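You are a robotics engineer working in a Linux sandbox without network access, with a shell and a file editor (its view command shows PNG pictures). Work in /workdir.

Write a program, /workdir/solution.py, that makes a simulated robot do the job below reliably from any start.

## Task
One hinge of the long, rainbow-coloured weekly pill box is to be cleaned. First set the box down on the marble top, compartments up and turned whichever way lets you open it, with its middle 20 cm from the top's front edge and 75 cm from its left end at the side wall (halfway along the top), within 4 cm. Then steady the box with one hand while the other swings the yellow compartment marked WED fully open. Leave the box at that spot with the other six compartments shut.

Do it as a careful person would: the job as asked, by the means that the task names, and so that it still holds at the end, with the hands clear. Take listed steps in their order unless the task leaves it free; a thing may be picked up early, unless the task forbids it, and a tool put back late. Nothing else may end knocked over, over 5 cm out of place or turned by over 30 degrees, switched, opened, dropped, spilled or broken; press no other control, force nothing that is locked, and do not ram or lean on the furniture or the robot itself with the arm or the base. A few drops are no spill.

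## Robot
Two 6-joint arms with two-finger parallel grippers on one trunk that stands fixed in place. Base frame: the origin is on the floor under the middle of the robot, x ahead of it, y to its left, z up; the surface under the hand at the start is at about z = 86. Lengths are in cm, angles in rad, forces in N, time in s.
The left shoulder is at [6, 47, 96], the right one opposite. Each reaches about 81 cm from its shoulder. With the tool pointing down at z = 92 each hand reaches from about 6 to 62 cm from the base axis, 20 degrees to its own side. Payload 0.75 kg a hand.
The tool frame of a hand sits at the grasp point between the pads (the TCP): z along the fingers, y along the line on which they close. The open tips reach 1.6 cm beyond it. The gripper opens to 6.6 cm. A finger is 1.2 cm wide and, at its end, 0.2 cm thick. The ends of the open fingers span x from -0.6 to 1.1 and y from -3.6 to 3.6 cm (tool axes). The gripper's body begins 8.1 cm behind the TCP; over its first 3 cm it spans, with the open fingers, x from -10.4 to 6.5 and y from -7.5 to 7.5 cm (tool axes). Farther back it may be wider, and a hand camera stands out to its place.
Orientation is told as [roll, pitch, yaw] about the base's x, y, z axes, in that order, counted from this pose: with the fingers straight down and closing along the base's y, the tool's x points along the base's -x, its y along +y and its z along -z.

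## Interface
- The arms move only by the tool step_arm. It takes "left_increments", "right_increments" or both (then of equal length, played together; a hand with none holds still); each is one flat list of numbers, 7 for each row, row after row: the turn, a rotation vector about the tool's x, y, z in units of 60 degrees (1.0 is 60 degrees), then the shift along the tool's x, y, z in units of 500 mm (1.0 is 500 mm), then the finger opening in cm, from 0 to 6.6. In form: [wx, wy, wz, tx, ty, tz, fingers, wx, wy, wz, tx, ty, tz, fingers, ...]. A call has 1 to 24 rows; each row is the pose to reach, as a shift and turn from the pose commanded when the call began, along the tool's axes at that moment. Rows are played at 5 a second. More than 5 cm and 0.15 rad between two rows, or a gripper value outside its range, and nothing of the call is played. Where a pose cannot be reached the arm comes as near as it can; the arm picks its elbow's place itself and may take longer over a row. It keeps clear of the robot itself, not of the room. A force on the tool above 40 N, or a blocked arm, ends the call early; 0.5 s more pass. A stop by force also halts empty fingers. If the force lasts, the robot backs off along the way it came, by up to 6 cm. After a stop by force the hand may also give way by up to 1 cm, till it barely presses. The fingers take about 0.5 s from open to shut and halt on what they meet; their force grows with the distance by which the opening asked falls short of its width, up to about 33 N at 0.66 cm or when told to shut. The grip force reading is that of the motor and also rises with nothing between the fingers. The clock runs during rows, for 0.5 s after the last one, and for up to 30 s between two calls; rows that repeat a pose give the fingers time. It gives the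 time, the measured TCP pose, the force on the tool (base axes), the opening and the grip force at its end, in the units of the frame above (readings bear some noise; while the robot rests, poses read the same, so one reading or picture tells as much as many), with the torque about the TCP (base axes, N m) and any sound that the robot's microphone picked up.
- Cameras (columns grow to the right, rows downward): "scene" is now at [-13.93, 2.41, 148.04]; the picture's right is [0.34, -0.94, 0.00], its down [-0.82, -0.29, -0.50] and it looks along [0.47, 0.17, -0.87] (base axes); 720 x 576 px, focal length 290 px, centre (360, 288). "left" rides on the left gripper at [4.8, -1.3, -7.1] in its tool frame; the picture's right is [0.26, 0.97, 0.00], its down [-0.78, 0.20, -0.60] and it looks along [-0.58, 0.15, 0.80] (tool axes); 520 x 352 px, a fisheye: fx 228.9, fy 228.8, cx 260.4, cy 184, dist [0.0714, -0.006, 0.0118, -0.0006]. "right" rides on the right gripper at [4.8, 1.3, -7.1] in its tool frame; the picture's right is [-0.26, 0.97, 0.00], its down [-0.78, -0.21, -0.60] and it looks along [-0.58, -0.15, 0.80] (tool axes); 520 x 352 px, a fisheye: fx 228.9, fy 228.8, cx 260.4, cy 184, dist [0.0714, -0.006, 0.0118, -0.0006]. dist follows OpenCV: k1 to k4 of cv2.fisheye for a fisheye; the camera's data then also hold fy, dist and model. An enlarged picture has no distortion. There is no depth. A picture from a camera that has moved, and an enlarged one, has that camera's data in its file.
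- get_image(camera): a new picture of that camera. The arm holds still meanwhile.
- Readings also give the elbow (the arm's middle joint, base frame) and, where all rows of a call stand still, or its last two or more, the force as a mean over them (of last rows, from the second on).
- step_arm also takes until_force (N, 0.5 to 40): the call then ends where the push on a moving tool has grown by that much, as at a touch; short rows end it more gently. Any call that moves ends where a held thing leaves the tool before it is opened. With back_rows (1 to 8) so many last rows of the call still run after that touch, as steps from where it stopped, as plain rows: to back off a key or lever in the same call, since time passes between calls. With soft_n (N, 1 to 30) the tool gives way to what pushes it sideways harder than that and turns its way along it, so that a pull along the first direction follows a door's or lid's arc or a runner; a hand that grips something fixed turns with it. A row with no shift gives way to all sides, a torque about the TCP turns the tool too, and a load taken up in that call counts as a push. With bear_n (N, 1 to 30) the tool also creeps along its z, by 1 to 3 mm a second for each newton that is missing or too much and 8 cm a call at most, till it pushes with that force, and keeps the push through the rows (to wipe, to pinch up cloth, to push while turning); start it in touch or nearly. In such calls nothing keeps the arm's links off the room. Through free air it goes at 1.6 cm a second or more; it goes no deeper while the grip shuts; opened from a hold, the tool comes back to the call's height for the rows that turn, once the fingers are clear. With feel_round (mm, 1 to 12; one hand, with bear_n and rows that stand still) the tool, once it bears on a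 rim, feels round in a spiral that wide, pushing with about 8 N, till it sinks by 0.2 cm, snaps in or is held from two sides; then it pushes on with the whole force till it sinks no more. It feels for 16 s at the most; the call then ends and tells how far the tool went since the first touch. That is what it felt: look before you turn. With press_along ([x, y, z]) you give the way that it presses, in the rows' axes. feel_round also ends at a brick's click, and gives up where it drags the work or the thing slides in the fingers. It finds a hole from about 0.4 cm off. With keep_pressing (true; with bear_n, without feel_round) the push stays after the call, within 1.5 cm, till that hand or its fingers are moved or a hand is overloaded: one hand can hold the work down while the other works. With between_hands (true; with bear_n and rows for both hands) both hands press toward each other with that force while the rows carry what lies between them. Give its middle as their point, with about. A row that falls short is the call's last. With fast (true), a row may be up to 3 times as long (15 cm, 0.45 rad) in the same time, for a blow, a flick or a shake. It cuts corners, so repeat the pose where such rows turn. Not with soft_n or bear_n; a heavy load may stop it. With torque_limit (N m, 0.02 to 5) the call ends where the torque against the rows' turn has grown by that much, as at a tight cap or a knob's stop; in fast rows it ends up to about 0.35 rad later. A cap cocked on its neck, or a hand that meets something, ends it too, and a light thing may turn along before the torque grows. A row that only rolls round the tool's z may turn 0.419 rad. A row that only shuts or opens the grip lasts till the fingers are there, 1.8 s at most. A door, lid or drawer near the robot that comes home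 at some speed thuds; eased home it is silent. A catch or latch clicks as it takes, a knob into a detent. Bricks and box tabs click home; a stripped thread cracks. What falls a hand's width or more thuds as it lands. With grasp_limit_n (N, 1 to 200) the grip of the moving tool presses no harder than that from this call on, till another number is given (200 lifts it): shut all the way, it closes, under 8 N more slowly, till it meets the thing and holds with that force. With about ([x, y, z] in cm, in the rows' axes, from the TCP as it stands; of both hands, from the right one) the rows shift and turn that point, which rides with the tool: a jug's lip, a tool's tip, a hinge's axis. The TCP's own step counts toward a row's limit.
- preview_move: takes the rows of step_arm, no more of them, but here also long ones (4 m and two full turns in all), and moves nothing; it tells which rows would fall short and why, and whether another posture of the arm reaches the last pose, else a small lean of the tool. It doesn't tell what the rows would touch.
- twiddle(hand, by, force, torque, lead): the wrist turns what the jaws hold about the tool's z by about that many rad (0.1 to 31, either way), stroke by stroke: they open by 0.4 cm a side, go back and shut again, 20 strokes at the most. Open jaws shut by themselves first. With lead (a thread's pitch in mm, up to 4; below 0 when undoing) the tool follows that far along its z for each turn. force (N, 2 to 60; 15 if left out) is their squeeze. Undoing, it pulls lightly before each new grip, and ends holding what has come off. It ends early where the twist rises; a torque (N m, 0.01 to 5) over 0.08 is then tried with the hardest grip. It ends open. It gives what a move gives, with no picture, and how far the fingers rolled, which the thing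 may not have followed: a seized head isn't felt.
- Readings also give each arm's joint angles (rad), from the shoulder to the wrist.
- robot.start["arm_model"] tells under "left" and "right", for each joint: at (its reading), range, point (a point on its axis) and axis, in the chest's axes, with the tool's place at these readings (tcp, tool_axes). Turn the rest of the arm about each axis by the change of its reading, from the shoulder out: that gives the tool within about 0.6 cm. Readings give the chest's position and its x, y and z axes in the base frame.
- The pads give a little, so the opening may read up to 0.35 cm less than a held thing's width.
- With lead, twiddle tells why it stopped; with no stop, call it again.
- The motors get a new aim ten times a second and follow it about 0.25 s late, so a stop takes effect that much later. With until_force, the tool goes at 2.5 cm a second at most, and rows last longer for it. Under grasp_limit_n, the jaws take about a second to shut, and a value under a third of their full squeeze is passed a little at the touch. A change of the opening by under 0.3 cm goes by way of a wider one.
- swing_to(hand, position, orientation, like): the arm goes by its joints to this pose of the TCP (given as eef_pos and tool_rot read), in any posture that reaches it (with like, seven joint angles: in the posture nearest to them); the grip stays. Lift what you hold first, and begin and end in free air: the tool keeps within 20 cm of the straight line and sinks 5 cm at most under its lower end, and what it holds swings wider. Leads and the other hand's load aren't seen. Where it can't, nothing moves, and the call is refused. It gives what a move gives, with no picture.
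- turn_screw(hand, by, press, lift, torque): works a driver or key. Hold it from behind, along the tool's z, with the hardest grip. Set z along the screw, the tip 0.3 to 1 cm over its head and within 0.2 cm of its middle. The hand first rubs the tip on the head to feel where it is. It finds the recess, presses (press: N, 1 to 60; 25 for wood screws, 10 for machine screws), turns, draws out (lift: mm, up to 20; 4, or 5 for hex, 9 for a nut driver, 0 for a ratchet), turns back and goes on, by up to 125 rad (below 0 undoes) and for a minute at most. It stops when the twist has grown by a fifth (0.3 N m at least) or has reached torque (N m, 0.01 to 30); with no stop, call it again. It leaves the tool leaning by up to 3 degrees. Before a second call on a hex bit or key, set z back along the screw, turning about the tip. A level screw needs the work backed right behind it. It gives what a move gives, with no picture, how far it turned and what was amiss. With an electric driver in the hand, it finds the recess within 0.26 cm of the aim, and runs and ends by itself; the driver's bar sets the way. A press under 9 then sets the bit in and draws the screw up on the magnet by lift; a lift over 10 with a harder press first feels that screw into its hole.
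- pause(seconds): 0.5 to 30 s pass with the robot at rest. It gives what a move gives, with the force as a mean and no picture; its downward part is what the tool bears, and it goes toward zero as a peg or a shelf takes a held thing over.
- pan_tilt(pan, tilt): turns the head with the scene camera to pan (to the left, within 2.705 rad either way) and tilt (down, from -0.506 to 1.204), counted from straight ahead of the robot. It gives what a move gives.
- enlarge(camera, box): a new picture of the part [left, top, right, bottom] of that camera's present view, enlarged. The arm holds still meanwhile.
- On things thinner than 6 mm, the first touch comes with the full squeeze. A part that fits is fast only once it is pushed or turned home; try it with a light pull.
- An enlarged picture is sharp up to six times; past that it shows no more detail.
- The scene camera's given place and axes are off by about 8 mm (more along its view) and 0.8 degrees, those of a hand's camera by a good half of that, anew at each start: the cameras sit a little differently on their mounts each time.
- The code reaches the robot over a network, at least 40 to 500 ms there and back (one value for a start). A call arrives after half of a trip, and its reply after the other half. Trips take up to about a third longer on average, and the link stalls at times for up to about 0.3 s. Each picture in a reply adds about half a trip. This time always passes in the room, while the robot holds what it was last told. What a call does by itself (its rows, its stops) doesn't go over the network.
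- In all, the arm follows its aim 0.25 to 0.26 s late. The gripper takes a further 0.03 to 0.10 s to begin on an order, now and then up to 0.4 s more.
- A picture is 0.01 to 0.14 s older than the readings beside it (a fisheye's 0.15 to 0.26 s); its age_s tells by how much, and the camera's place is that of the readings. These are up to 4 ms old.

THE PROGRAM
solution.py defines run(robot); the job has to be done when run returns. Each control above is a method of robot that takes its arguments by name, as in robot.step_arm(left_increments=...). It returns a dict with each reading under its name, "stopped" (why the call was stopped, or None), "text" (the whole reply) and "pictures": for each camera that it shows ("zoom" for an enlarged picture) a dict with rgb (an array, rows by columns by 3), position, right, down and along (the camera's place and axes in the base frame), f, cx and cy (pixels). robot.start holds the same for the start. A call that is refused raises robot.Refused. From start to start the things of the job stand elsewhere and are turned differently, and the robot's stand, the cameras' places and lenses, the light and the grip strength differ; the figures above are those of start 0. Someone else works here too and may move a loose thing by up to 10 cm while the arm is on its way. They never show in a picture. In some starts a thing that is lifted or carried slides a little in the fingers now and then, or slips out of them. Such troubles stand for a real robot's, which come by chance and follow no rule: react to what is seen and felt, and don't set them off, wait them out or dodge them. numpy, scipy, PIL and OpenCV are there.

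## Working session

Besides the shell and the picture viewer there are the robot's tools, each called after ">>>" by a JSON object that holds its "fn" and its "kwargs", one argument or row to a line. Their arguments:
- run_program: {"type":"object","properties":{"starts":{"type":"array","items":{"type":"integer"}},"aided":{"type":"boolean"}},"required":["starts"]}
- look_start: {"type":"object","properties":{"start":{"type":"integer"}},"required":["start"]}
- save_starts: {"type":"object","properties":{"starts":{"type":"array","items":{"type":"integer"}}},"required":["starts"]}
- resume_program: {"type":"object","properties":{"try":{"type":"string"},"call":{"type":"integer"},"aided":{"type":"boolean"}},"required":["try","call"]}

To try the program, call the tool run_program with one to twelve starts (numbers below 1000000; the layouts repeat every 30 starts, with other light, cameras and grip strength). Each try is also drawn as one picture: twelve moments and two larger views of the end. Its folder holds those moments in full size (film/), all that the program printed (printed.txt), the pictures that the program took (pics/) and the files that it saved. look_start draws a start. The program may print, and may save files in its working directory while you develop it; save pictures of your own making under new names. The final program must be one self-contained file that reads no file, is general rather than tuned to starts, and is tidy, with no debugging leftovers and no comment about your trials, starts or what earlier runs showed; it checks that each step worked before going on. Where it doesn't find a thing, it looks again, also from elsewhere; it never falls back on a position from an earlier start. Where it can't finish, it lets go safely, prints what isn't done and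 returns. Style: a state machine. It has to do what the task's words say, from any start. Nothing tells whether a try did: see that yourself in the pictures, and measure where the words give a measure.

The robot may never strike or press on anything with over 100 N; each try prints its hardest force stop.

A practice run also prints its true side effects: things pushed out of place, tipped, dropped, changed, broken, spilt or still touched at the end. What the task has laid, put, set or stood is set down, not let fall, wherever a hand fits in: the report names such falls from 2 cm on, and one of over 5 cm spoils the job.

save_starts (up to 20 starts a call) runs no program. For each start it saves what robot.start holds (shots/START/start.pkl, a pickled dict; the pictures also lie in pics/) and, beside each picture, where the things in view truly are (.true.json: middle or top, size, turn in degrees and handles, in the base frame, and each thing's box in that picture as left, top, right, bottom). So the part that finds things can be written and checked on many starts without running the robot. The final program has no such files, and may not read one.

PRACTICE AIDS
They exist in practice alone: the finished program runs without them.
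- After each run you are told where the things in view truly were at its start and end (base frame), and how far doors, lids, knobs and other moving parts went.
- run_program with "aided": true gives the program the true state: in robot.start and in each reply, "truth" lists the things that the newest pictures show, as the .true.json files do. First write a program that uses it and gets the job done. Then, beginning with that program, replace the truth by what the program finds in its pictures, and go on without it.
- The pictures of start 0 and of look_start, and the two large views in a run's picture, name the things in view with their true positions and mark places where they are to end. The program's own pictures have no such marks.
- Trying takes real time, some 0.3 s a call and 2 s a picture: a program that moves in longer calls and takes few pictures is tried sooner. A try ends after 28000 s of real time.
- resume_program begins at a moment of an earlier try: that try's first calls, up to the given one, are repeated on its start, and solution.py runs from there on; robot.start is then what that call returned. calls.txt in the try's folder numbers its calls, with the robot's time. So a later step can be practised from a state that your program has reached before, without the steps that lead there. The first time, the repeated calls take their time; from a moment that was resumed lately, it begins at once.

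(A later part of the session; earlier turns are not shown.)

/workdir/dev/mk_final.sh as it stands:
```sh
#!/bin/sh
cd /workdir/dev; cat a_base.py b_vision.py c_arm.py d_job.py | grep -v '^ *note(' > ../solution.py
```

```bash
cd /workdir; sed -n 1,420p solution.py
```

```text
"""Set the weekly pill box down on its spot on the marble top and open WED.

Lengths are in cm, angles in rad.  The box frame has its origin under the
middle of the box, x towards SUN, y towards the hinges and z up.
"""
import collections
import enum
import itertools

import cv2
import numpy as np
from scipy.ndimage import map_coordinates
from scipy.spatial.transform import Rotation

UP = np.array([0.0, 0.0, 1.0])
TOOL_DOWN = np.diag([-1.0, 1.0, -1.0])

# The task.
TOP_Z = 86.0
TOP_LENGTH = 150.0
TOP_THICKNESS = 2.0
FROM_FRONT = 20.0
FROM_LEFT = 75.0
DAYS = ("MON", "TUE", "WED", "THU", "FRI", "SAT", "SUN")
WED = 2
OTHER_DAYS = (0, 1, 3, 4, 5, 6)
NEAR_SPOT = 2.0
OPEN_FROM = np.radians(119)
SHUT_UP_TO = np.radians(9)

# The pill box.
PITCH = 2.6
LID_TOP = 2.4
HINGE = np.array([0.0, 2.1, 2.3])
LID = ((-1.2, 1.2), (-2.08, 2.08), (2.2, 2.4))
TAB = ((-0.69, 0.69), (-2.44, -1.9), (2.23, 2.37))
BOX = ((-9.2, 9.2), (-2.5, 2.1), (0.0, 2.4))
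BOX_WIDTH = (3.9, 4.7)
# Per lid, MON to SUN: range of hue in degrees and least saturation.
COLOURS = ((345, 374, 0.5), (18, 40, 0.58), (42, 70, 0.55), (95, 150, 0.33),
           (175, 215, 0.33), (225, 262, 0.33), (270, 325, 0.3))
OTHER, DARK = -1, -2

# The gripper.
WIDE = 6.6
EMPTY_UP_TO = 0.6
TIP_X = (-0.15, 0.83)
TIP_Z = 1.65
BETWEEN_TIPS = np.array([np.mean(TIP_X), 0, TIP_Z])
LOWER_TIP = BETWEEN_TIPS + [0, WIDE / 2, 0]

# The moves.
HOVER = 6.0
LIFT = 2.5
PARKS = ((27, 27, 106), (32, 36, 110), (24, 20, 110))
# The fingertip's way (y, z in the box frame): up the front wall, under the tab and round the hinge.
BEFORE_ARC = (-6.0, 7.0)
ARC = ((-1.9, 1.4), (-1.9, 2.7), (-1.6, 3.5), (-0.7, 4.4), (0.7, 4.9), (2.1, 5.0), (3.1, 4.9), (3.8, 4.8))
# The shut fingertips' way: down behind an open lid, over with it and onto its catch.
ARC_BACK = ((6.5, 8.0), (6.3, 4.7), (5.3, 5.0), (3.7, 5.8), (1.7, 5.7), (0.5, 5.2), (-0.7, 4.2),
            (-1.2, 3.0), (-1.2, 2.0))


# ---------------------------------------------------------------- geometry

def turn(vector):
    return Rotation.from_rotvec(np.asarray(vector, float)).as_matrix()


def turn_vector(matrix):
    return Rotation.from_matrix(matrix).as_rotvec()


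def heading(angle):
    return np.array([np.cos(angle), np.sin(angle), 0.0])


def wrap(angle):
    return (angle + np.pi) % (2 * np.pi) - np.pi


def corners(ranges):
    return np.array(list(itertools.product(*ranges)), float)


class Pose:
    """A place p with axes R (as columns)."""

    def __init__(self, p, R):
        self.p = np.asarray(p, float)
        self.R = np.asarray(R, float)

    def __matmul__(self, other):
        return Pose(self(other.p), self.R @ other.R)

    def __call__(self, points):
        return np.asarray(points, float) @ self.R.T + self.p

    def inverse(self):
        return Pose(-self.p @ self.R, self.R.T)

    def shifted(self, by):
        return Pose(self.p + by, self.R)

    def raised(self, height):
        """This tool pose, drawn back along its fingers till it is that much higher."""
        return self.shifted(self.R[:, 2] * height / self.R[2, 2])

    @property
    def yaw(self):
        return np.arctan2(self.R[1, 0], self.R[0, 0])

    @property
    def lean(self):
        return np.arccos(np.clip(self.R[2, 2], -1, 1))


def nudge(x):
    """The pose given by a shift and a rotation vector."""
    return Pose(x[:3], turn(x[3:6]))


def lying(xy, yaw):
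    """A level pose on the top."""
    return Pose([xy[0], xy[1], TOP_Z], turn(UP * yaw))


def level_hit(eye, points, z):
    """Where the rays from an eye through points meet the level plane at z."""
    rays = points - eye
    return eye + rays * (z - eye[2]) / rays[..., 2:]


def robust_fit(residuals, x, steps, scales, spreads, noise):
    """Gauss-Newton with Cauchy weights of shrinking scale.

    steps are the finite differences; spreads hold x near zero, weighed against
    residuals whose scatter is noise times the scale.
    """
    x = np.array(x, float)
    prior = 1 / np.asarray(spreads, float) ** 2
    for scale in scales:
        r = residuals(x)
        J = np.stack([(residuals(x + d) - r) / s for d, s in zip(np.diag(steps), steps)], 1)
        w = 1 / (1 + (r / scale) ** 2) / (noise * scale) ** 2
        x -= np.linalg.solve(J.T @ (J * w[:, None]) + np.diag(prior), J.T @ (w * r) + prior * x)
    return x


# ------------------------------------------------------------------ vision

class View:
    """A picture with the model of its camera."""

    def __init__(self, picture):
        self.rgb = picture["rgb"]
        u, _, vt = np.linalg.svd(np.c_[picture["right"], picture["down"], picture["along"]])
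        self.pose = Pose(picture["position"], u @ vt)
        self.f = picture["f"]
        self.centre = np.array([picture["cx"], picture["cy"]]) - 0.5
        self.dist = picture.get("dist") if picture.get("model") == "fisheye" else None
        self._labels = None

    def pixels(self, points):
        d = (np.asarray(points, float) - self.pose.p) @ self.pose.R
        if self.dist is None:
            return self.centre + self.f * d[..., :2] / np.maximum(d[..., 2:], 0.01)
        r = np.hypot(d[..., 0], d[..., 1]) + 1e-9
        a = np.arctan2(r, d[..., 2])
        a = a * np.polyval([*self.dist[::-1], 1.0], a * a)
        return self.centre + d[..., :2] * (self.f * a / r)[..., None]

    def sample(self, image, points, outside):
        """The values of an image of this view at a grid of points."""
        uv = self.pixels(points).astype(np.float32)
        return cv2.remap(image, uv[..., 0], uv[..., 1], cv2.INTER_NEAREST, borderValue=outside)

    def depth(self, point):
        return (point - self.pose.p) @ self.pose.R[:, 2]

    def window(self, points, margin):
        """The part of the picture round these points, for enlarge."""
        uv = self.pixels(points)
        size = self.rgb.shape[1::-1]
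        low = np.clip(uv.min(0) - margin, 0, np.subtract(size, 40))
        high = np.clip(uv.max(0) + margin, low + 40, size)
        return [int(v) for v in (*low, *high)]

    @property
    def labels(self):
        """For each pixel the lid whose colour it has, DARK (the robot) or OTHER."""
        if self._labels is None:
            smooth = cv2.GaussianBlur(self.rgb, (0, 0), 0.7).astype(np.float32) / 255
            hue, sat, val = cv2.split(cv2.cvtColor(smooth, cv2.COLOR_RGB2HSV))
            labels = np.full(hue.shape, OTHER, np.int8)
            labels[(val < 0.35) & (sat * val < 0.1)] = DARK
            for lid, (low, high, least) in enumerate(COLOURS):
                labels[((hue - low) % 360 < high - low) & (sat > least) & (sat * val > 0.12)] = lid
            self._labels = labels
        return self._labels


def find_edge(view, frame, across, along, slants, pattern, least):
    """The ends of the straight edge that best shows a pattern of brightness across it, or None.

    The edge runs along the frame's y; the pattern gives weights by distance along its x.
    """
    cell = 0.2
    shade = np.log(cv2.GaussianBlur(view.rgb.astype(np.float32).mean(2), (0, 0), 0.7) + 5)
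    xs, ys = np.arange(*across, cell), np.linspace(*along, 40)
    best, ends = least, None
    for slant in np.radians(slants):
        grid = frame(np.stack(np.broadcast_arrays(xs[:, None] + np.tan(slant) * (ys - ys.mean()), ys, 0), -1))
        plan = view.sample(shade, grid, np.nan)
        match = sum(weight * np.roll(plan, -round(gap / cell), 0) for gap, weight in pattern)
        score = np.sort(np.nan_to_num(match), 1)[10:-10, 5:-10].mean(1)
        if score.max() > best:
            best, ends = score.max(), grid[score.argmax() + 10, [0, -1]]
    return ends


def top_edges(view):
    """Those of the marble top's front edge and two ends that the view shows."""
    step = ((-0.8, -1), (-0.4, -1), (0.4, 1), (0.8, 1))
    crease = ((-1.6, 1), (-0.2, -1), (0.2, -1), (1.6, 1))
    underside = Pose(UP * (TOP_Z - TOP_THICKNESS), np.eye(3))
    front = find_edge(view, underside, (12, 50), (-55, 45), np.arange(-15, 15, 0.2), step, 1.5)
    if front is None:
        return {}
    sideways = lying(front.mean(0), np.arctan2(*(front[1] - front[0])[1::-1]))
    slants = np.arange(-3, 3.1, 0.25)
    edges = {"front": front,
             "right": find_edge(view, sideways, (-105, -50), (-25, -3), slants, step, 1.0),
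             "left": find_edge(view, sideways, (50, 105), (-22, -3), slants, crease, 0.22)}
    return {name: ends for name, ends in edges.items() if ends is not None}


def fit_top(views):
    """The pose of the top's front left corner and the scene camera's error on its mount, or None."""
    seen = [(view, name, ends) for view in views for name, ends in top_edges(view).items()]
    means = {name: ends.mean(0) for _, name, ends in seen}
    if len(means) < 3:
        return None
    first = np.array([means["front"][0], means["left"][1]])
    lines = {"front": (0, 0), "left": (1, 0), "right": (1, -TOP_LENGTH)}

    def corner(x):
        return lying(first + x[6:8], x[8])

    def residuals(x):
        parts = []
        for view, name, ends in seen:
            eye = view.pose @ nudge(x)
            points = level_hit(eye.p, eye(view.pose.inverse()(ends)), ends[0, 2])
            axis, place = lines[name]
            parts.append(corner(x).inverse()(points)[:, axis] - place)
        return np.concatenate(parts)

    x = robust_fit(residuals, np.zeros(9), [0.01] * 3 + [0.001] * 3 + [0.01, 0.01, 0.001],
                   (8, 4, 2, 1, 0.5, 0.5, 0.5), [0.6, 0.6, 1] + [0.012] * 3 + [50, 50, 1], 0.4)
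    agreed = np.abs(residuals(x)).reshape(-1, 2).max(1) < 0.8
    if len({name for (_, name, _), good in zip(seen, agreed) if good}) < 3:
        return None
    return corner(x), nudge(x)


def lid_x(lid):
    return (lid - 3) * PITCH


def search_box(view, middle, reach):
    """The flat box pose whose row of colours best matches the picture, or None."""
    cell = 0.3
    xs = np.arange(middle[0] - reach[0], middle[0] + reach[0], cell)
    ys = np.arange(middle[1] - reach[1], middle[1] + reach[1], cell)
    grid = np.stack(np.broadcast_arrays(xs[:, None], ys[None, :], TOP_Z + LID_TOP), -1)
    plan = view.sample(view.labels.astype(np.int16), grid, OTHER)
    border = int(9 / cell)
    maps = [np.pad(np.sqrt(cv2.GaussianBlur((plan == lid).astype(np.float32), (0, 0), 0.9 / cell)),
                   border) for lid in range(7)]
    best, box = 2.3, None
    for yaw in np.radians(np.arange(0, 360, 4)):
        score = 0
        for lid in range(7):
            i, j = np.round(lid_x(lid) * heading(yaw)[:2] / cell).astype(int) + border
            score = score + maps[lid][i:i + len(xs), j:j + len(ys)]
        i, j = np.unravel_index(score.argmax(), score.shape)
        if score[i, j] > best:
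            best, box = score[i, j], lying((xs[i], ys[j]), yaw)
    return box


def lid_solids(lid, angle=0.0):
    """The corners of a lid and of its tab in the box frame."""
    solids = np.array([corners(LID), corners(TAB)])
    if angle:
        solids = (solids - HINGE) @ turn([-angle, 0, 0]).T + HINGE
    return solids + [lid_x(lid), 0, 0]


def hull_distance(vertices, pixels):
    """Signed distance of pixels from the convex hull of vertices, negative inside."""
    a = vertices[cv2.convexHull(vertices.astype(np.float32), returnPoints=False)[:, 0]]
    edge = np.roll(a, -1, 0) - a
    normal = np.c_[edge[:, 1], -edge[:, 0]] / (np.linalg.norm(edge, axis=1)[:, None] + 1e-9)
    return (pixels @ normal.T - (a * normal).sum(1)).max(1)


def lid_distance(view, box, lid, pixels, angle=0.0):
    plate, tab = view.pixels(box(lid_solids(lid, angle)))
    return np.minimum(hull_distance(plate, pixels), hull_distance(tab, pixels))


def lid_outlines(view, box, lids):
    """Per lid: its outline's pixels, without lettering and hidden stretches, and pixels per cm."""
    hidden = np.pad(view.labels == DARK, 1, constant_values=True).astype(np.uint8)
    hidden = cv2.dilate(hidden, np.ones((7, 7), np.uint8))[1:-1, 1:-1] > 0
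    outlines = {}
    for lid in lids:
        depth = view.depth(box([lid_x(lid), 0, LID_TOP]))
        if depth < 2.5:
            continue
        per_cm = view.f / depth
        mask = cv2.morphologyEx((view.labels == lid).astype(np.uint8), cv2.MORPH_OPEN, np.ones((3, 3)))
        found = [contour[:, 0] for contour in cv2.findContours(mask, cv2.RETR_EXTERNAL, cv2.CHAIN_APPROX_NONE)[0]
                 if cv2.contourArea(contour) > 0.15 * per_cm ** 2
                 and lid_distance(view, box, lid, contour.mean(0))[0] < 2.0 * per_cm]
        if not found:
            continue
        uv = np.concatenate(found)
        uv = uv[(hull_distance(uv, uv) > -0.25 * per_cm) & ~hidden[uv[:, 1], uv[:, 0]]]
        uv = uv[::max(1, round(per_cm / 10))]
        if len(uv) > 15:
            outlines[lid] = uv.astype(float), per_cm
    return outlines


def fit_box(view, guess, lids=range(7)):
    """The box pose that lays the shut lids on their outlines in a pinhole view, or None."""
    outlines = lid_outlines(view, guess, lids)
    if len(outlines) < 3:
        return None
    pivot = guess([lid_x(np.mean(list(outlines))), 0, LID_TOP])

    def pose(x):
        R = turn(x[3:6])
        return Pose(pivot + x[:3] + R @ (guess.p - pivot), R @ guess.R)

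    def residuals(x):
        box = pose(x)
        eye = box.inverse()(view.pose.p)
        parts = []
        for lid, (uv, per_cm) in outlines.items():
            d = lid_distance(view, box, lid, uv)
            side = eye[0] - lid_x(lid)
            nearer = lid + int(np.sign(side))
            if abs(side) > PITCH / 2 and nearer in lids:
                d = np.maximum(d, -lid_distance(view, box, nearer, uv))
            parts.append((d + 0.8 + x[6]) / per_cm)
        return np.concatenate(parts)

    best, box = 0.55, None
    for widest in (0.5, 0.1, 1.5):
        x = robust_fit(residuals, np.zeros(7), [0.005] * 3 + [0.001] * 3 + [0.1],
                       np.maximum(0.03, widest * 0.8 ** np.arange(22)), [2, 2, 2, 0.15, 0.15, 0.2, 0.3], 1.5)
        share = np.mean(np.abs(residuals(x)) < 0.06)
        if share > best:
            best, box = share, pose(x)
        if best > 0.85:
            break
    return box


def lid_angle(view, box, lid):
    """The angle at which a lid best covers the pixels of its colour, or None if it does not show."""
    colour = (view.labels == lid).astype(np.uint8)
    for contour in cv2.findContours(colour, cv2.RETR_EXTERNAL, cv2.CHAIN_APPROX_SIMPLE)[0]:
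        cv2.fillPoly(colour, [contour], 1)
    weights = np.where(colour, 1.0, np.where(view.labels == DARK, 0.0, -0.5))
    angles = np.radians(np.arange(-4, 136, 1.5))
    scores = []
    for angle in angles:
        cover = np.zeros_like(colour)
        for solid in view.pixels(box(lid_solids(lid, angle))):
            hull = cv2.convexHull(np.clip(solid * 16, -1e5, 1e5).astype(np.int32))
            cv2.fillConvexPoly(cover, hull, 1, shift=4)
        scores.append(weights[cover > 0].sum())
    area = max(scores) * (view.depth(box([lid_x(lid), 0, LID_TOP])) / view.f) ** 2
    return angles[np.argmax(scores)] if area > 0.4 else None


def finger_outline():
    """Points on the edges of the open fingertips that outline them in the hand camera."""
    back = np.linspace(0.15, 3, 8)[:, None]
    across = np.linspace(*TIP_X, 7)[1:-1, None]
    one = np.r_[[TIP_X[0], WIDE / 2, TIP_Z] + back * [-0.36, 0.09, -1],
                [TIP_X[1], WIDE / 2 + 0.15, TIP_Z] + back * [0.21, 0.43, -1],
                [0, WIDE / 2, TIP_Z] + across * [1, 0, 0]]
    return np.r_[one, one * [1, -1, 1]]


def fit_fingers(view, tool):
    """By how much the open fingertips appear shifted in the tool frame, or None."""
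    dark = (cv2.GaussianBlur(view.rgb, (0, 0), 1).max(2) < 115).astype(np.uint8)
    field = cv2.distanceTransform(1 - dark, cv2.DIST_L2, 5) - cv2.distanceTransform(dark, cv2.DIST_L2, 5)
    outline = finger_outline()

    def gaps(points):
        uv = view.pixels(tool(points))
        return map_coordinates(field, [uv[..., 1], uv[..., 0]], order=1, mode="nearest") * 10 / view.f

    def residuals(x):
        return gaps(nudge(x)(outline))

    shifts = corners([np.arange(-1.65, 1.66, 0.15)] * 3)
    shift = shifts[np.minimum(np.abs(gaps(outline + shifts[:, None])), 0.25).sum(1).argmin()]
    x = robust_fit(residuals, [*shift, 0, 0, 0], [0.03] * 3 + [0.01] * 3,
                   [0.1] * 3 + [0.05] * 3 + [0.03] * 5, [2] * 3 + [0.008] * 3, 1.0)
    share = np.mean(np.abs(residuals(x)) < 0.08)
    return nudge(x)(BETWEEN_TIPS) - BETWEEN_TIPS if share > 0.6 else None
```

```bash
cd /workdir; sed -n 420,740p solution.py
```

```text
    return nudge(x)(BETWEEN_TIPS) - BETWEEN_TIPS if share > 0.6 else None

# ------------------------------------------------------------------- robot

class Trouble(Exception):
    """A step did not work."""


def split_tilt(R):
    """A tool orientation as a level tilt vector and a turn about the vertical."""
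    axis = np.cross(-UP, R[:, 2])
    tilt = axis / (np.linalg.norm(axis) + 1e-12) * np.arccos(np.clip(-R[2, 2], -1, 1))
    level = turn(-tilt) @ R @ TOOL_DOWN
    return tilt, np.arctan2(level[1, 0], level[0, 0])


class Head:
    """The scene camera."""

    def __init__(self, robot):
        self.robot = robot
        self.mount_error = nudge(np.zeros(6))

    def _view(self, picture):
        view = View(picture)
        view.pose = view.pose @ self.mount_error
        return view

    def view(self, pan, tilt):
        self.robot.pan_tilt(pan=pan, tilt=tilt)
        return self._view(self.robot.get_image(camera="scene")["pictures"]["scene"])

    def enlarged(self, window):
        return self._view(self.robot.enlarge(camera="scene", box=window)["pictures"]["zoom"])


class Arm:
    """One arm with its gripper and hand camera."""

    def __init__(self, robot, side):
        self.robot, self.side = robot, side
        self._read(robot.start)
        self.aim = self.pose
        self.opening = WIDE
        model = robot.start["arm_model"][side]
        shoulder, elbow, wrist = (np.array(model["point"][i]) for i in (1, 3, 5))
        self.shoulder = shoulder + robot.start["chest position"]
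        self.links = np.linalg.norm([elbow - shoulder, wrist - elbow, model["tcp"] - wrist], axis=1)
        self.roll_limit = model["range"][6][1]
        self.lens = View(robot.start["pictures"][side])
        self.mount = self.pose.inverse() @ self.lens.pose
        self.true_mount = self.mount
        self.calibrated = False
        self.leads = np.array([[0.003, 0.008, 0.008, 0.008, 0.006, 0.008],
                               [-0.003, -0.036, -0.006, -0.008, -0.008, -0.008]])

    def _read(self, reply):
        angles = Rotation.from_euler("xyz", reply[self.side + "_tool_rot"])
        self.pose = Pose(reply[self.side + "_eef_pos"], angles.as_matrix() @ TOOL_DOWN)
        self.width = reply[self.side + "_gripper_width"]

    def joints(self, tool):
        """Waist, shoulder, elbow, forearm roll, wrist bend and wrist roll for a tool pose."""
        upper, fore, hand = self.links
        y, z = tool.R[:, 1], tool.R[:, 2]
        d = tool.p - hand * z - self.shoulder
        far = np.linalg.norm(d)
        waist, rise = np.arctan2(d[1], d[0]), np.arcsin(d[2] / far)
        first = rise + np.arccos(np.clip((upper ** 2 + far ** 2 - fore ** 2) / (2 * upper * far), -1, 1))
        second = rise - np.arccos(np.clip((fore ** 2 + far ** 2 - upper ** 2) / (2 * fore * far), -1, 1))
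        along, side, over = (turn(UP * waist) @ turn([0, -second, 0])).T
        forearm = np.arctan2(z @ side, -z @ over)
        axis = side * np.cos(forearm) + over * np.sin(forearm)
        return np.array([waist, -first, first - second, forearm, np.arccos(np.clip(z @ along, -1, 1)),
                         np.arctan2(y @ np.cross(z, axis), y @ axis)])

    def tool(self, joints):
        """The tool pose for these joint angles."""
        p, R = self.shoulder, np.eye(3)
        for angle, axis, link in zip(joints, (2, 1, 1, 0, 1, 0), (0, *self.links[:2], 0, self.links[2], 0)):
            R = R @ turn(angle * np.eye(3)[axis])
            p = p + link * R[:, 0]
        return Pose(p, R @ turn([0, np.pi / 2, 0]))

    def slack(self, tool):
        """The reach to spare at a tool pose, or less where the wrist nears a limit (1 for 0.05 rad)."""
        upper, fore, hand = self.links
        spare = upper + fore - np.linalg.norm(tool.p - hand * tool.R[:, 2] - self.shoulder)
        if spare < 0:
            return spare
        forearm, bend, roll = self.joints(tool)[3:]
        wrist = min(2.2 - abs(forearm), bend - 0.08, 2.1 - bend, self.roll_limit - 0.03 - abs(roll))
        return min(spare, wrist / 0.05)

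    def route(self, start, end, pace=1.0, load=None):
        """Tool poses on a straight way from start to end within the joints' ranges, or None.

        A load, given by its pose in the tool frame, goes straight instead and stays level.
        """
        pivot = nudge(np.zeros(6)) if load is None else load @ Pose(np.zeros(3), TOOL_DOWN)
        start, end = start @ pivot, end @ pivot
        (tilt0, yaw0), (tilt1, yaw1) = split_tilt(start.R), split_tilt(end.R)
        short = wrap(yaw1 - yaw0)
        for swing in (short, short - np.copysign(2 * np.pi, short)):
            count = max(np.linalg.norm(end.p - start.p) / 2.0,
                        (abs(swing) + np.linalg.norm(tilt1 - tilt0)) / 0.1)
            way = [Pose(start.p + s * (end.p - start.p),
                        turn(tilt0 + s * (tilt1 - tilt0)) @ turn(UP * (yaw0 + s * swing)) @ TOOL_DOWN)
                   @ pivot.inverse() for s in np.linspace(0, 1, int(count / pace) + 2)]
            rolls = [self.joints(tool)[5] for tool in way]
            if np.abs(np.diff(rolls)).max() < 1.5 and all(self.slack(tool) > 0.3 for tool in way[1:]):
                return way[1:]
        return None

    def play(self, aims, **options):
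        """Command these poses in turn."""
        even, last = [], self.aim
        for aim in aims:
            step = last.inverse() @ aim
            spin = turn_vector(step.R)
            count = int(max(np.linalg.norm(step.p) / 4.8, np.linalg.norm(spin) / 0.145)) + 1
            even += [last @ Pose(step.p * k / count, turn(spin * k / count)) for k in range(1, count + 1)]
            last = aim
        for first in range(0, len(even), 24):
            part = even[first:first + 24]
            rows = []
            for aim in part:
                step = self.aim.inverse() @ aim
                rows += [*turn_vector(step.R) / (np.pi / 3), *step.p / 50, self.opening]
            reply = self.robot.step_arm(**{self.side + "_increments": [float(v) for v in rows]}, **options)
            self._read(reply)
            self.aim = part[-1]
            if reply["stopped"]:
                self.aim = self.pose
                raise Trouble(f"the {self.side} arm was stopped: {reply['stopped']}")

    def friction(self, tool):
        """The joints' friction at a tool pose, relative to that with the arm stretched."""
        return np.array([1, np.linalg.norm((tool.p - self.shoulder)[:2]) / 60, 1, 1, 1, 1])

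    def follow(self, way, learn):
        """Take the measured pose along these poses.

        Friction makes each joint trail its command, so the command leads it by
        what that joint last trailed by when it turned the same way.
        """
        last = self.joints(self.pose)
        lead = self.joints(self.aim) - last
        run, aims = np.zeros(6), []
        for tool in way:
            joints = self.joints(tool)
            step = joints - last
            moving = np.abs(step) > 0.001
            run = np.where(moving & (run * step < 0), step, run + step * moving)
            lead = np.where(moving, np.where(step > 0, *self.leads) * self.friction(tool), lead)
            if not aims:
                aims.append(self.tool(last + lead))
            aims.append(self.tool(joints + lead))
            last = joints
        self.play(aims + aims[-1:])
        trail = np.clip((self.joints(self.aim) - self.joints(self.pose)) / self.friction(self.pose), -0.06, 0.06)
        for leads, sign in zip(self.leads, (1, -1)):
            fresh = learn & (run * sign > 0.004)
            leads[fresh] += 0.7 * (trail - leads)[fresh]

    def move(self, tool, pace=1.0, load=None, learn=True):
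        way = self.route(self.pose, tool, pace, load)
        if way is None:
            raise Trouble(f"the {self.side} arm has no way to {np.round(tool.p, 1)}")
        self.follow(way, learn)

    def settle(self, tool, within=0.35, pace=0.35):
        """Move to a pose and make up for what is then missing."""
        for _ in range(3):
            self.move(tool, pace)
            if np.linalg.norm(tool.p - self.pose.p) < within:
                break

    def park(self, place):
        """Open the fingers, draw them back from the work and go to a place on the arm's own side."""
        if self.opening < WIDE:
            self.grip(WIDE)
        back = self.pose.shifted(-HOVER * self.pose.R[:, 2])
        if self.pose.p[2] < TOP_Z + 12:
            way = self.route(self.pose, back, 0.5)
            if way:
                self.follow(way, True)
            else:
                self.play([back])
        rest = Pose(np.multiply(place, [1, np.sign(self.shoulder[1]), 1]), TOOL_DOWN)
        if np.linalg.norm(rest.p - self.pose.p) < 2:
            return
        if self.route(self.pose, rest):
            self.move(rest)
        else:
            self._read(self.robot.swing_to(hand=self.side, position=rest.p.tolist(), orientation=[0, 0, 0],
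                                           like=self.robot.start[self.side + "_joint angles"]))
            self.aim = self.pose

    def grip(self, opening, **options):
        self.opening = opening
        self.play([self.aim] * 3, **options)

    def view(self, points, margin):
        """An enlarged picture of these points; it also brings the measured pose up to date."""
        self.lens.pose = self.pose @ self.true_mount
        reply = self.robot.enlarge(camera=self.side, box=self.lens.window(points, margin))
        view = View(reply["pictures"]["zoom"])
        self.pose = view.pose @ self.mount.inverse()
        view.pose = self.pose @ self.true_mount
        return view

    def calibrate(self):
        """Learn from the open fingers where the hand camera truly sits, unless that is known."""
        if not self.calibrated:
            shift = fit_fingers(self.view(self.pose(finger_outline()), 20), self.pose)
            if shift is not None:
                self.true_mount, self.calibrated = self.mount.shifted(-shift), True


# ---------------------------------------------------------------- planning

def grasp(x, tilt, flip):
    """The tool pose in the box frame that takes the box across its width, leaning towards SUN by tilt."""
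    R = turn([0, tilt, 0]) @ turn(UP * np.pi * flip) @ TOOL_DOWN
    lowest = min((R @ [edge, 0, TIP_Z])[2] for edge in TIP_X)
    return Pose([x, -0.15, 0.55 - lowest], R)


STEADYING = grasp(lid_x(5), np.radians(38), 1)


def hooking(y, z, last_tilt):
    """The tool pose in the box frame that has the lower open fingertip at y, z in line with WED."""
    tilt = np.interp(y, (-2, 4), (np.radians(52), last_tilt))
    R = turn([tilt + np.pi, 0, 0])
    return Pose([lid_x(WED), y, z] - R @ LOWER_TIP, R)


def bearing(y, z):
    """The angle at which a lid points at y, z."""
    return np.arctan2(z - HINGE[2], HINGE[1] - y)


def ease(arm, tool):
    """The arm's slack for a tool pose and for hovering over it."""
    slack = arm.slack(tool)
    return slack if slack < 0 else min(slack, arm.slack(tool.raised(HOVER)) + 1.5)


def opening_ease(holder, opener, box):
    """The slack that both arms have for opening WED, and the opener's best last tilt."""
    steadying, way = ease(holder, box @ STEADYING), (BEFORE_ARC, *ARC[::3], ARC[-1])
    return max((min(steadying, *(opener.slack(box @ hooking(y, z, tilt)) for y, z in way)), tilt)
               for tilt in np.radians([52, 58, 64, 70]))


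def best_lie(holder, opener, xy):
    """The box pose at xy that is easiest to open, also when it lies a little askew."""
    lies = [lying(xy, yaw) for yaw in np.radians(np.arange(-190, -85, 3))]
    eases = [opening_ease(holder, opener, box)[0] for box in lies]
    return lies[1 + np.argmax([min(eases[i:i + 3]) for i in range(len(lies) - 2)])]


def carrying_grasps(open_lids):
    """The grasps that stay clear of these lids, each with a cost."""
    grasps = []
    for x, tilt, flip in itertools.product(lid_x(np.arange(1, 6)), (0, 15, -15, 28, -28, 38, -38), (0, 1)):
        camera_below = (tilt > 0) == flip
        clear = all(abs(x - lid_x(lid)) > 5 and tilt * (x - lid_x(lid)) >= 0 for lid in open_lids)
        if clear and (abs(tilt) < 30 or camera_below):
            grasps.append((grasp(x, np.radians(tilt), flip), 0.3 * abs(x) + (tilt / 22) ** 2))
    return grasps


Carry = collections.namedtuple("Carry", "cost arm grasp target")


def direct_carry(arms, grasps, box, target, least):
    """The best single carry from box to target with at least this ease, or None."""
    carries = []
    for arm, (tool, cost) in itertools.product(arms, grasps):
        slack = ease(arm, target @ tool)
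        if slack > least and (slack := min(slack, ease(arm, box @ tool))) > least:
            carries.append(Carry(cost + 0.6 * max(6 - slack, 0), arm, tool, target))
    for carry in sorted(carries, key=lambda carry: carry.cost):
        start, end = ((pose @ carry.grasp).shifted(UP * LIFT) for pose in (box, target))
        if carry.arm.route(start, end, load=carry.grasp.inverse()):
            return carry
    return None


def next_carry(arms, grasps, box, spot):
    """The carry to the spot or, where one will not do, to a place on the way; or None."""
    relays = [lying(spot.p[:2] + shift, yaw) for shift in ((-2, 2), (-7, -3), (-5, 7), (-7, 11))
              for yaw in np.radians(np.arange(0, 360, 30))]
    for least in (3.5, 2.5, 1.5):
        if carry := direct_carry(arms, grasps, box, spot, least):
            return carry
        options = []
        for relay in relays:
            first = direct_carry(arms, grasps, box, relay, least)
            if second := first and direct_carry(arms, grasps, relay, spot, max(least + 1, 3.6)):
                options.append((first.cost + second.cost + 0.3 * abs(wrap(relay.yaw - box.yaw)), first))
        if options:
            return min(options, key=lambda option: option[0])[1]
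    return None


# ----------------------------------------------------------- state machine

class State(enum.Enum):
    SURVEY = "find the spot on the marble top"
    INSPECT = "look at the box and choose the next step"
    PICK = "pick the box up"
    CARRY = "carry the box"
    SET_DOWN = "set the box down"
    STEADY = "steady the box"
    HOOK = "bring a fingertip before the WED lid"
    SWING = "swing the WED lid open"
    SHUT = "shut another lid"
```

```bash
cd /workdir; sed -n 740,1020p solution.py
```

```text
    SHUT = "shut another lid"
    RETREAT = "let go and clear the hands"
    DONE = "done"


class Job:
    """Each state's method does its step, checks it and returns the next state, or raises Trouble."""

    MOST_VISITS = {State.SURVEY: 4, State.PICK: 16, State.STEADY: 8, State.SHUT: 6}
    MOST_TROUBLES = 20

    def __init__(self, robot):
        self.robot = robot
        self.head = Head(robot)
        self.opener, self.holder = self.arms = Arm(robot, "left"), Arm(robot, "right")
        self.undone = ["the box is not set down on its spot", "WED is not fully open"]
        self.failed_looks = 0
        self.spot = None       # where the box is to lie
        self.box = None        # where the scene camera last saw it
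        self.angles = None     # of its lids
        self.seen = None       # where the camera of the working hand last saw it
        self.plan = None       # the present carry
        self.held = None       # the box in the tool frame while it is carried
        self.target = None     # the end of the carry, as the carrying arm sees it
        self.laid = False      # whether the last carry ended with the box set down
        self.last_tilt = None  # of the opener at the end of the swing
        self.arc = None        # the part of ARC that the fingertip is to follow
        self.swung = False     # whether the last swing took the lid all the way to its stop

    def run(self):
        state, visits, troubles = State.RETREAT, collections.Counter(), 0
        while state is not State.DONE:
            visits[state] += 1
            if visits[state] > self.MOST_VISITS.get(state, np.inf) or troubles > self.MOST_TROUBLES:
                return self.give_up()
            try:
                state = getattr(self, state.name.lower())()
            except (Trouble, self.robot.Refused) as trouble:
                print(f"Could not {state.value}: {trouble}")
                state, troubles = State.RETREAT, troubles + 1
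        print("The box lies on its spot with WED fully open and the other lids shut.")

    def give_up(self):
        for _ in range(3):
            try:
                self.retreat()
                break
            except (Trouble, self.robot.Refused) as trouble:
                print(f"Could not {State.RETREAT.value}: {trouble}")
        print("Not done: " + "; ".join(self.undone or ["the end could not be checked"]) + ".")

    # The states.

    def retreat(self):
        if self.held is not None:
            self.plan.arm.grip(0)
            self.lower()
        for arm in self.arms:
            if arm.opening == WIDE and arm.pose.p[2] > TOP_Z + 12:
                arm.calibrate()
            arm.park(PARKS[self.failed_looks % len(PARKS)])
        return State.SURVEY if self.spot is None else State.INSPECT

    def survey(self):
        wider = 0.12 * self.failed_looks
        found = fit_top([self.head.view(pan, 0.8 - wider / 2) for pan in (0.35 + wider, -0.4 - wider, 0.0)])
        if found is None:
            self.failed_looks += 1
            raise Trouble("the top's front edge and ends were not found")
        corner, self.head.mount_error = found
        self.spot = best_lie(self.holder, self.opener, corner([FROM_FRONT, -FROM_LEFT, 0]))
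        return State.INSPECT

    def inspect(self):
        self.box, self.angles = self.study()
        miss = np.linalg.norm((self.box.p - self.spot.p)[:2])
        strays = [lid for lid in OTHER_DAYS if self.angles[lid] > SHUT_UP_TO]
        # The scene camera reads angles coarsely, so a swing that reached the stop gets some allowance.
        is_open = self.angles[WED] > OPEN_FROM + (-0.14 if self.swung else 0.07)
        placed = self.laid and miss < NEAR_SPOT + 0.7 * is_open
        self.undone = [f"{DAYS[lid]} is open" for lid in strays]
        self.undone += [] if placed else [f"the box is not set down on its spot ({miss:.1f} cm off)"]
        self.undone += [] if is_open else ["WED is not fully open"]
        slack, self.last_tilt = opening_ease(self.holder, self.opener, self.box)
        if not self.undone:
            return State.DONE
        if strays:
            return State.SHUT
        workable = slack > min(2.5, opening_ease(self.holder, self.opener, self.spot)[0] - 1)
        return State.STEADY if placed and workable else State.PICK

    def pick(self):
        self.plan = next_carry(self.arms, carrying_grasps(self.open_lids()), self.box, self.spot)
        if self.plan is None:
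            raise Trouble("no arm reaches the box")
        arm = self.plan.arm
        self.take(arm, self.plan.grasp, 15)
        self.target = self.plan.target.shifted(self.seen.p - self.box.p)
        self.held, self.laid = arm.pose.inverse() @ self.seen, False
        self.check_load()
        arm.move(arm.pose.shifted(UP * LIFT), 0.35)
        self.check_load()
        return State.CARRY

    def carry(self):
        arm = self.plan.arm
        for _ in range(3):
            box = arm.pose @ self.held
            swing = turn(UP * wrap(self.target.yaw - box.yaw))
            tool = Pose(self.target.p, swing @ box.R) @ self.held.inverse()
            tool.p[2] = arm.pose.p[2] + LIFT - self.clearance()
            arm.move(tool, 0.7, load=self.held)
            self.check_load()
            box = arm.pose @ self.held
            if np.linalg.norm((box.p - self.target.p)[:2]) < 0.7 and abs(wrap(box.yaw - self.target.yaw)) < 0.06:
                break
        return State.SET_DOWN

    def set_down(self):
        self.laid = self.lower()
        if not self.laid:
            raise Trouble("the fingers did not bring the box to rest on the top")
        return State.RETREAT

    def steady(self):
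        self.take(self.holder, STEADYING, 25)
        return State.HOOK

    def hook(self):
        arm = self.opener
        arm.move(self.box @ hooking(*BEFORE_ARC, self.last_tilt))
        self.find_again(arm)
        if not arm.calibrated:
            raise Trouble("the opening fingers were not made out in their camera")
        behind = sum(bearing(y, z) < self.angles[WED] - 0.35 for y, z in ARC)
        self.arc = ARC[max(behind - 1, 0):]
        y, z = self.arc[0]
        self.guide(y - 2.6, z + 1.6)
        for _ in range(4):
            tip, _ = self.guide(y - 1.4, z)
            if tip is not None and np.all(np.abs(tip - [lid_x(WED), y - 1.4, z]) < [0.3, 0.6, 0.35]):
                return State.SWING
        raise Trouble("the fingertip did not line up with the tab")

    def swing(self):
        self.swung = False
        for y, z in self.arc:
            for _ in range(4):
                tip, angle = self.guide(y, z, learn=z > LID_TOP)
                if tip is None or tip[2] > z - 0.3:
                    break
            self.check_grip(self.holder)
            if tip is not None and angle is not None and angle < bearing(*tip[1:]) - 0.3:
                raise Trouble("the fingertip has lost the lid")
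        for further in (0.25, 0.5):
            if angle is None or angle < OPEN_FROM + 0.05:
                tip, angle = self.guide(y + further, z - further / 2, learn=False)
        self.swung = tip is not None and max(bearing(*tip[1:]), angle or 0) > OPEN_FROM
        if not self.swung:
            raise Trouble("the lid was not seen to reach its stop")
        return State.RETREAT

    def shut(self):
        lid = next(lid for lid in self.open_lids() if lid != WED)
        options = []
        for arm, tilt, flip in itertools.product(self.arms, np.radians([0, 20, -20]), (0, 1)):
            if self.angles[WED] < SHUT_UP_TO or tilt * (lid - WED) >= 0:
                R = grasp(0, tilt, flip).R
                way = [Pose([lid_x(lid), y, z] - R @ BETWEEN_TIPS, R) for y, z in ARC_BACK]
                options.append((min(5, *(arm.slack(self.box @ tool) for tool in way)) - abs(tilt), arm, way))
        _, arm, way = max(options, key=lambda option: option[0])
        arm.move(self.box @ way[-3].raised(HOVER))
        self.find_again(arm)
        arm.grip(0.3)
        for tool in way:
            arm.move(self.seen @ tool, 0.4, learn=tool is not way[-1])
        arm.move(arm.pose.raised(HOVER), 0.5)
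        return State.RETREAT

    # What the states share.

    def open_lids(self):
        return [lid for lid, angle in enumerate(self.angles) if angle > SHUT_UP_TO]

    def shut_lids(self):
        return [lid for lid, angle in enumerate(self.angles) if angle <= SHUT_UP_TO]

    def study(self):
        """The box's pose and the angles of its lids, seen by the scene camera."""
        for pan, tilt in ((0.0, 0.85), (0.45, 0.95), (-0.45, 0.95)):
            wide = self.head.view(pan, tilt)
            box = search_box(wide, self.spot.p, (30, 60))
            if box is None:
                continue
            view = self.head.enlarged(wide.window(box(corners(BOX)), 22))
            if (box := fit_box(view, box, OTHER_DAYS)) is None:
                continue
            angles = [lid_angle(view, box, lid) for lid in range(7)]
            if None not in angles:
                middle = level_hit(view.pose.p, box(UP * LID_TOP), TOP_Z + LID_TOP)
                return lying(middle, box.yaw), np.array(angles)
        self.failed_looks += 1
        raise Trouble("the box with its seven lids was not found")

    def find_again(self, arm):
        """See with a hand camera that the box still lies where the scene camera saw it."""
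        arm.calibrate()
        view = arm.view(self.box(corners(BOX)), 35)
        guess = search_box(view, self.box.p, (14, 14))
        self.seen = guess and fit_box(view, guess, self.shut_lids())
        if self.seen is None:
            raise Trouble(f"the {arm.side} hand's camera does not see the box")
        if np.linalg.norm(self.seen.p - self.box.p) > 4.5 or abs(wrap(self.seen.yaw - self.box.yaw)) > 0.22:
            raise Trouble("the box is no longer where it was")

    def take(self, arm, tool, force):
        """Close the fingers on the box at a grasp, steering them there by their camera."""
        arm.move((self.box @ tool).raised(HOVER))
        self.find_again(arm)
        above = tool.raised(3.3)
        for _ in range(3):
            arm.move(self.seen @ above, 0.4)
            self.find_again(arm)
            if np.all(np.abs((self.seen.inverse() @ arm.pose).p - above.p) < [0.9, 0.4, 0.9]):
                break
        else:
            raise Trouble("the fingers did not line up with the box")
        arm.settle(self.seen @ tool)
        if np.linalg.norm(arm.pose.p - self.seen(tool.p)) > 0.9:
            raise Trouble("the fingers did not get round the box")
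        arm.grip(0, grasp_limit_n=force)
        self.check_grip(arm)

    @staticmethod
    def check_grip(arm):
        if not BOX_WIDTH[0] < arm.width < BOX_WIDTH[1]:
            raise Trouble(f"the {arm.side} fingers stand {arm.width:.1f} cm apart and not on the box")

    def check_load(self):
        """See how the carried box sits in the fingers."""
        arm = self.plan.arm
        self.check_grip(arm)
        view = arm.view((arm.pose @ self.held)(corners(BOX)), 20)
        box = fit_box(view, arm.pose @ self.held, self.shut_lids())
        if box is not None:
            self.held = arm.pose.inverse() @ box
            if box.lean > 0.35:
                raise Trouble("the box has slid round in the fingers")

    def clearance(self):
        """How high the carried box is over the top where the fingers hold it."""
        return (self.plan.arm.pose @ self.held)([self.plan.grasp.p[0], 0, 0])[2] - self.target.p[2]

    def lower(self):
        """Bring down what is still in the fingers; whether the top stopped it."""
        arm = self.plan.arm
        goal = arm.pose.shifted(-UP * np.clip(self.clearance() + 0.3, 0, LIFT + 2))
        self.held = None
        for _ in range(4):
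            if arm.width < EMPTY_UP_TO:
                break
            arm.move(goal, 0.25, learn=False)
            if arm.pose.p[2] > goal.p[2] + 0.2:
                return True
            goal = goal.shifted(-UP * 0.4)
        return False

    def guide(self, y, z, learn=True):
        """Take the opener's fingertip to y, z; where its camera then sees that tip, and WED's angle."""
        arm = self.opener
        arm.move(self.seen @ hooking(y, z, self.last_tilt), 0.3, learn=learn)
        view = arm.view(self.seen(corners(((-9.2, 4.5), (-2.5, 4.5), (0, 5)))), 8)
        box = fit_box(view, self.seen, OTHER_DAYS)
        if box is None or np.linalg.norm(box.p - self.seen.p) > 1.5:
            return None, None
        self.seen = box
        return (box.inverse() @ arm.pose)(LOWER_TIP), lid_angle(view, box, WED)


def run(robot):
    Job(robot).run()
```

```bash
cd /workdir; sed -i 's/(42, 70, 0.55)/(42, 70, 0.45)/' dev/a_base.py; sh dev/mk_final.sh; diff solution.py dev/final_v1.py; python -m pyflakes solution.py 2>/dev/null; python -c "import ast;ast.parse(open('solution.py').read())"; md5sum solution.py; cp solution.py dev/final_v2.py; ls; cat dev/summ.py | head -60
```

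```text
40c40
< COLOURS = ((345, 374, 0.5), (18, 40, 0.58), (42, 70, 0.45), (95, 150, 0.33),
---
> COLOURS = ((345, 374, 0.5), (18, 40, 0.58), (42, 70, 0.55), (95, 150, 0.33),
aa5b71dee06e6ca1d2e12e26c14243c4  solution.py
dev
dev_bak_013
pics
runs
shots
solution.py
start0
truth.py
import sys,re,glob,numpy as np
for d in sorted(glob.glob(f'/workdir/runs/{sys.argv[1]}_start*'),key=lambda s:int(s.split('start')[-1])):
    t=open(d+'/log.txt').read(); L=t.split('\n')
    sh=[float(x) for x in re.findall(r'share (\d\.\d+)',t)]; F=[int(x) for x in re.findall(r' F (\d+)',t)]
    st=' '.join(x[:2] if x not in('SWING','SHUT') else x[:3] for x in re.findall(r'STATE (\w+)',t) if x not in('RETREAT','INSPECT','SURVEY'))
    fs=re.findall(r'fingers shift=\[(.*?)\] share=(\S+)',t); sl=[float(x) for x in re.findall(r'slack (\S+)',t)]
    sp=re.search(r'spot p=\[(.*?)\] yaw=(\S+)',t); ins=re.findall(r'inspect miss=(\S+) angles=\[(.*?)\]',t)
    g=[(np.array(a.split(),float),np.array(b.split(),float)) for a,b in re.findall(r'want=\[(.*?)\] tip=\[(.*?)\]',t)]
    cl=[float(x) for x in re.findall(r'clear=(\S+)',t)]
    print(d.split('_')[-1],st,'| minshare',sorted(sh)[:2],'Fmax',max(F),'minslack',min(sl),'fing',[b for a,b in fs],'spot',sp and sp.group(1).split()[:2],sp and sp.group(2),'last',ins and (ins[-1][0],ins[-1][1].split()[2]),
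      'tipx %.2f'%max([abs(b[0]+2.6) for a,b in g if a[0]>-2]+[0]),'rise y',[b[1] for a,b in g if a[1]==2.7].__repr__().replace('np.float64',''),'clear',max(cl+[0]),'dj',max(abs(float(x)) for x in re.findall(r'dj (\S+)',t)))
    for l in L:
        if l.startswith('PRINT') and 'lies on its spot' not in l: print('     ',l[:200])
```

>>> {"fn": "run_program", "kwargs": {
  "starts": [392]
}}

```text
start 392: the program ran to its end; ended at 123 s after 75 calls; force stops 0; side effects: none; picture: runs/021_start392/film.png
truly, at the start (base frame, cm): pill box middle [43.7, 5.4, 87.1], turned -94.0 degrees; marble top top [63.5, -10.0, 86.0], turned -90.0 degrees; flip middle [43.8, 8.0, 88.4], turned to -0.0 degrees (shut 0.0, open 125.0); flip middle [44.2, 13.2, 88.4], turned to -0.0 degrees (shut 0.0, open 125.0); flip middle [44.0, 10.6, 88.4], turned to -0.0 degrees (shut 0.0, open 125.0); flip middle [43.1, -2.4, 88.4], turned to -0.0 degrees (shut 0.0, open 125.0); flip middle [43.2, 0.2, 88.4], turned to -0.0 degrees (shut 0.0, open 125.0); flip middle [43.6, 5.4, 88.4], turned to -0.0 degrees (shut 0.0, open 125.0); flip middle [43.4, 2.8, 88.4], turned to -0.0 degrees (shut 0.0, open 125.0); squeegee middle [67.0, 10.0, 87.2], turned -90.0 degrees
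truly, at the end (base frame, cm): pill box middle [47.5, -9.2, 87.1], turned -118.0 degrees; marble top top [63.5, -10.0, 86.0], turned -90.0 degrees; flip middle [51.8, -8.5, 90.1], turned to 125.0 degrees (shut 0.0, open 125.0); flip middle [43.8, -16.1, 88.4], turned to -0.0 degrees (shut 0.0, open 125.0); flip middle [45.0, -13.8, 88.4], turned to -0.0 degrees (shut 0.0, open 125.0); flip middle [46.2, -11.5, 88.4], turned to -0.0 degrees (shut 0.0, open 125.0); flip middle [47.5, -9.2, 88.4], turned to -0.0 degrees (shut 0.0, open 125.0); flip middle [49.9, -4.6, 88.4], turned to -0.0 degrees (shut 0.0, open 125.0); flip middle [51.1, -2.3, 88.4], turned to -0.0 degrees (shut 0.0, open 125.0); sponge middle [62.0, -32.0, 87.6]; plastic cup middle [64.0, -45.0, 91.0], turned -90.0 degrees
truly, parts that move: flip turns from 0 (shut) to 125 (open) degrees: -0 at the start, -0 to -0 on the way, -0 at the end; flip turns from 0 (shut) to 125 (open) degrees: -0 at the start, -0 to -0 on the way, -0 at the end; flip turns from 0 (shut) to 125 (open) degrees: -0 at the start, -0 to -0 on the way, -0 at the end; flip turns from 0 (shut) to 125 (open) degrees: -0 at the start, -0 to -0 on the way, -0 at the end; flip turns from 0 (shut) to 125 (open) degrees: -0 at the start, -0 to -0 on the way, -0 at the end; flip turns from 0 (shut) to 125 (open) degrees: -0 at the start, -0 to -0 on the way, -0 at the end; flip turns from 0 (shut) to 125 (open) degrees: -0 at the start, -0 to -0 on the way, -0 at the end; left cupboard door turns from 0 (shut) to 105 (open) degrees: 0 at the start, 0 to 0 on the way, 0 at the end
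The box lies on its spot with WED fully open and the other lids shut.
```

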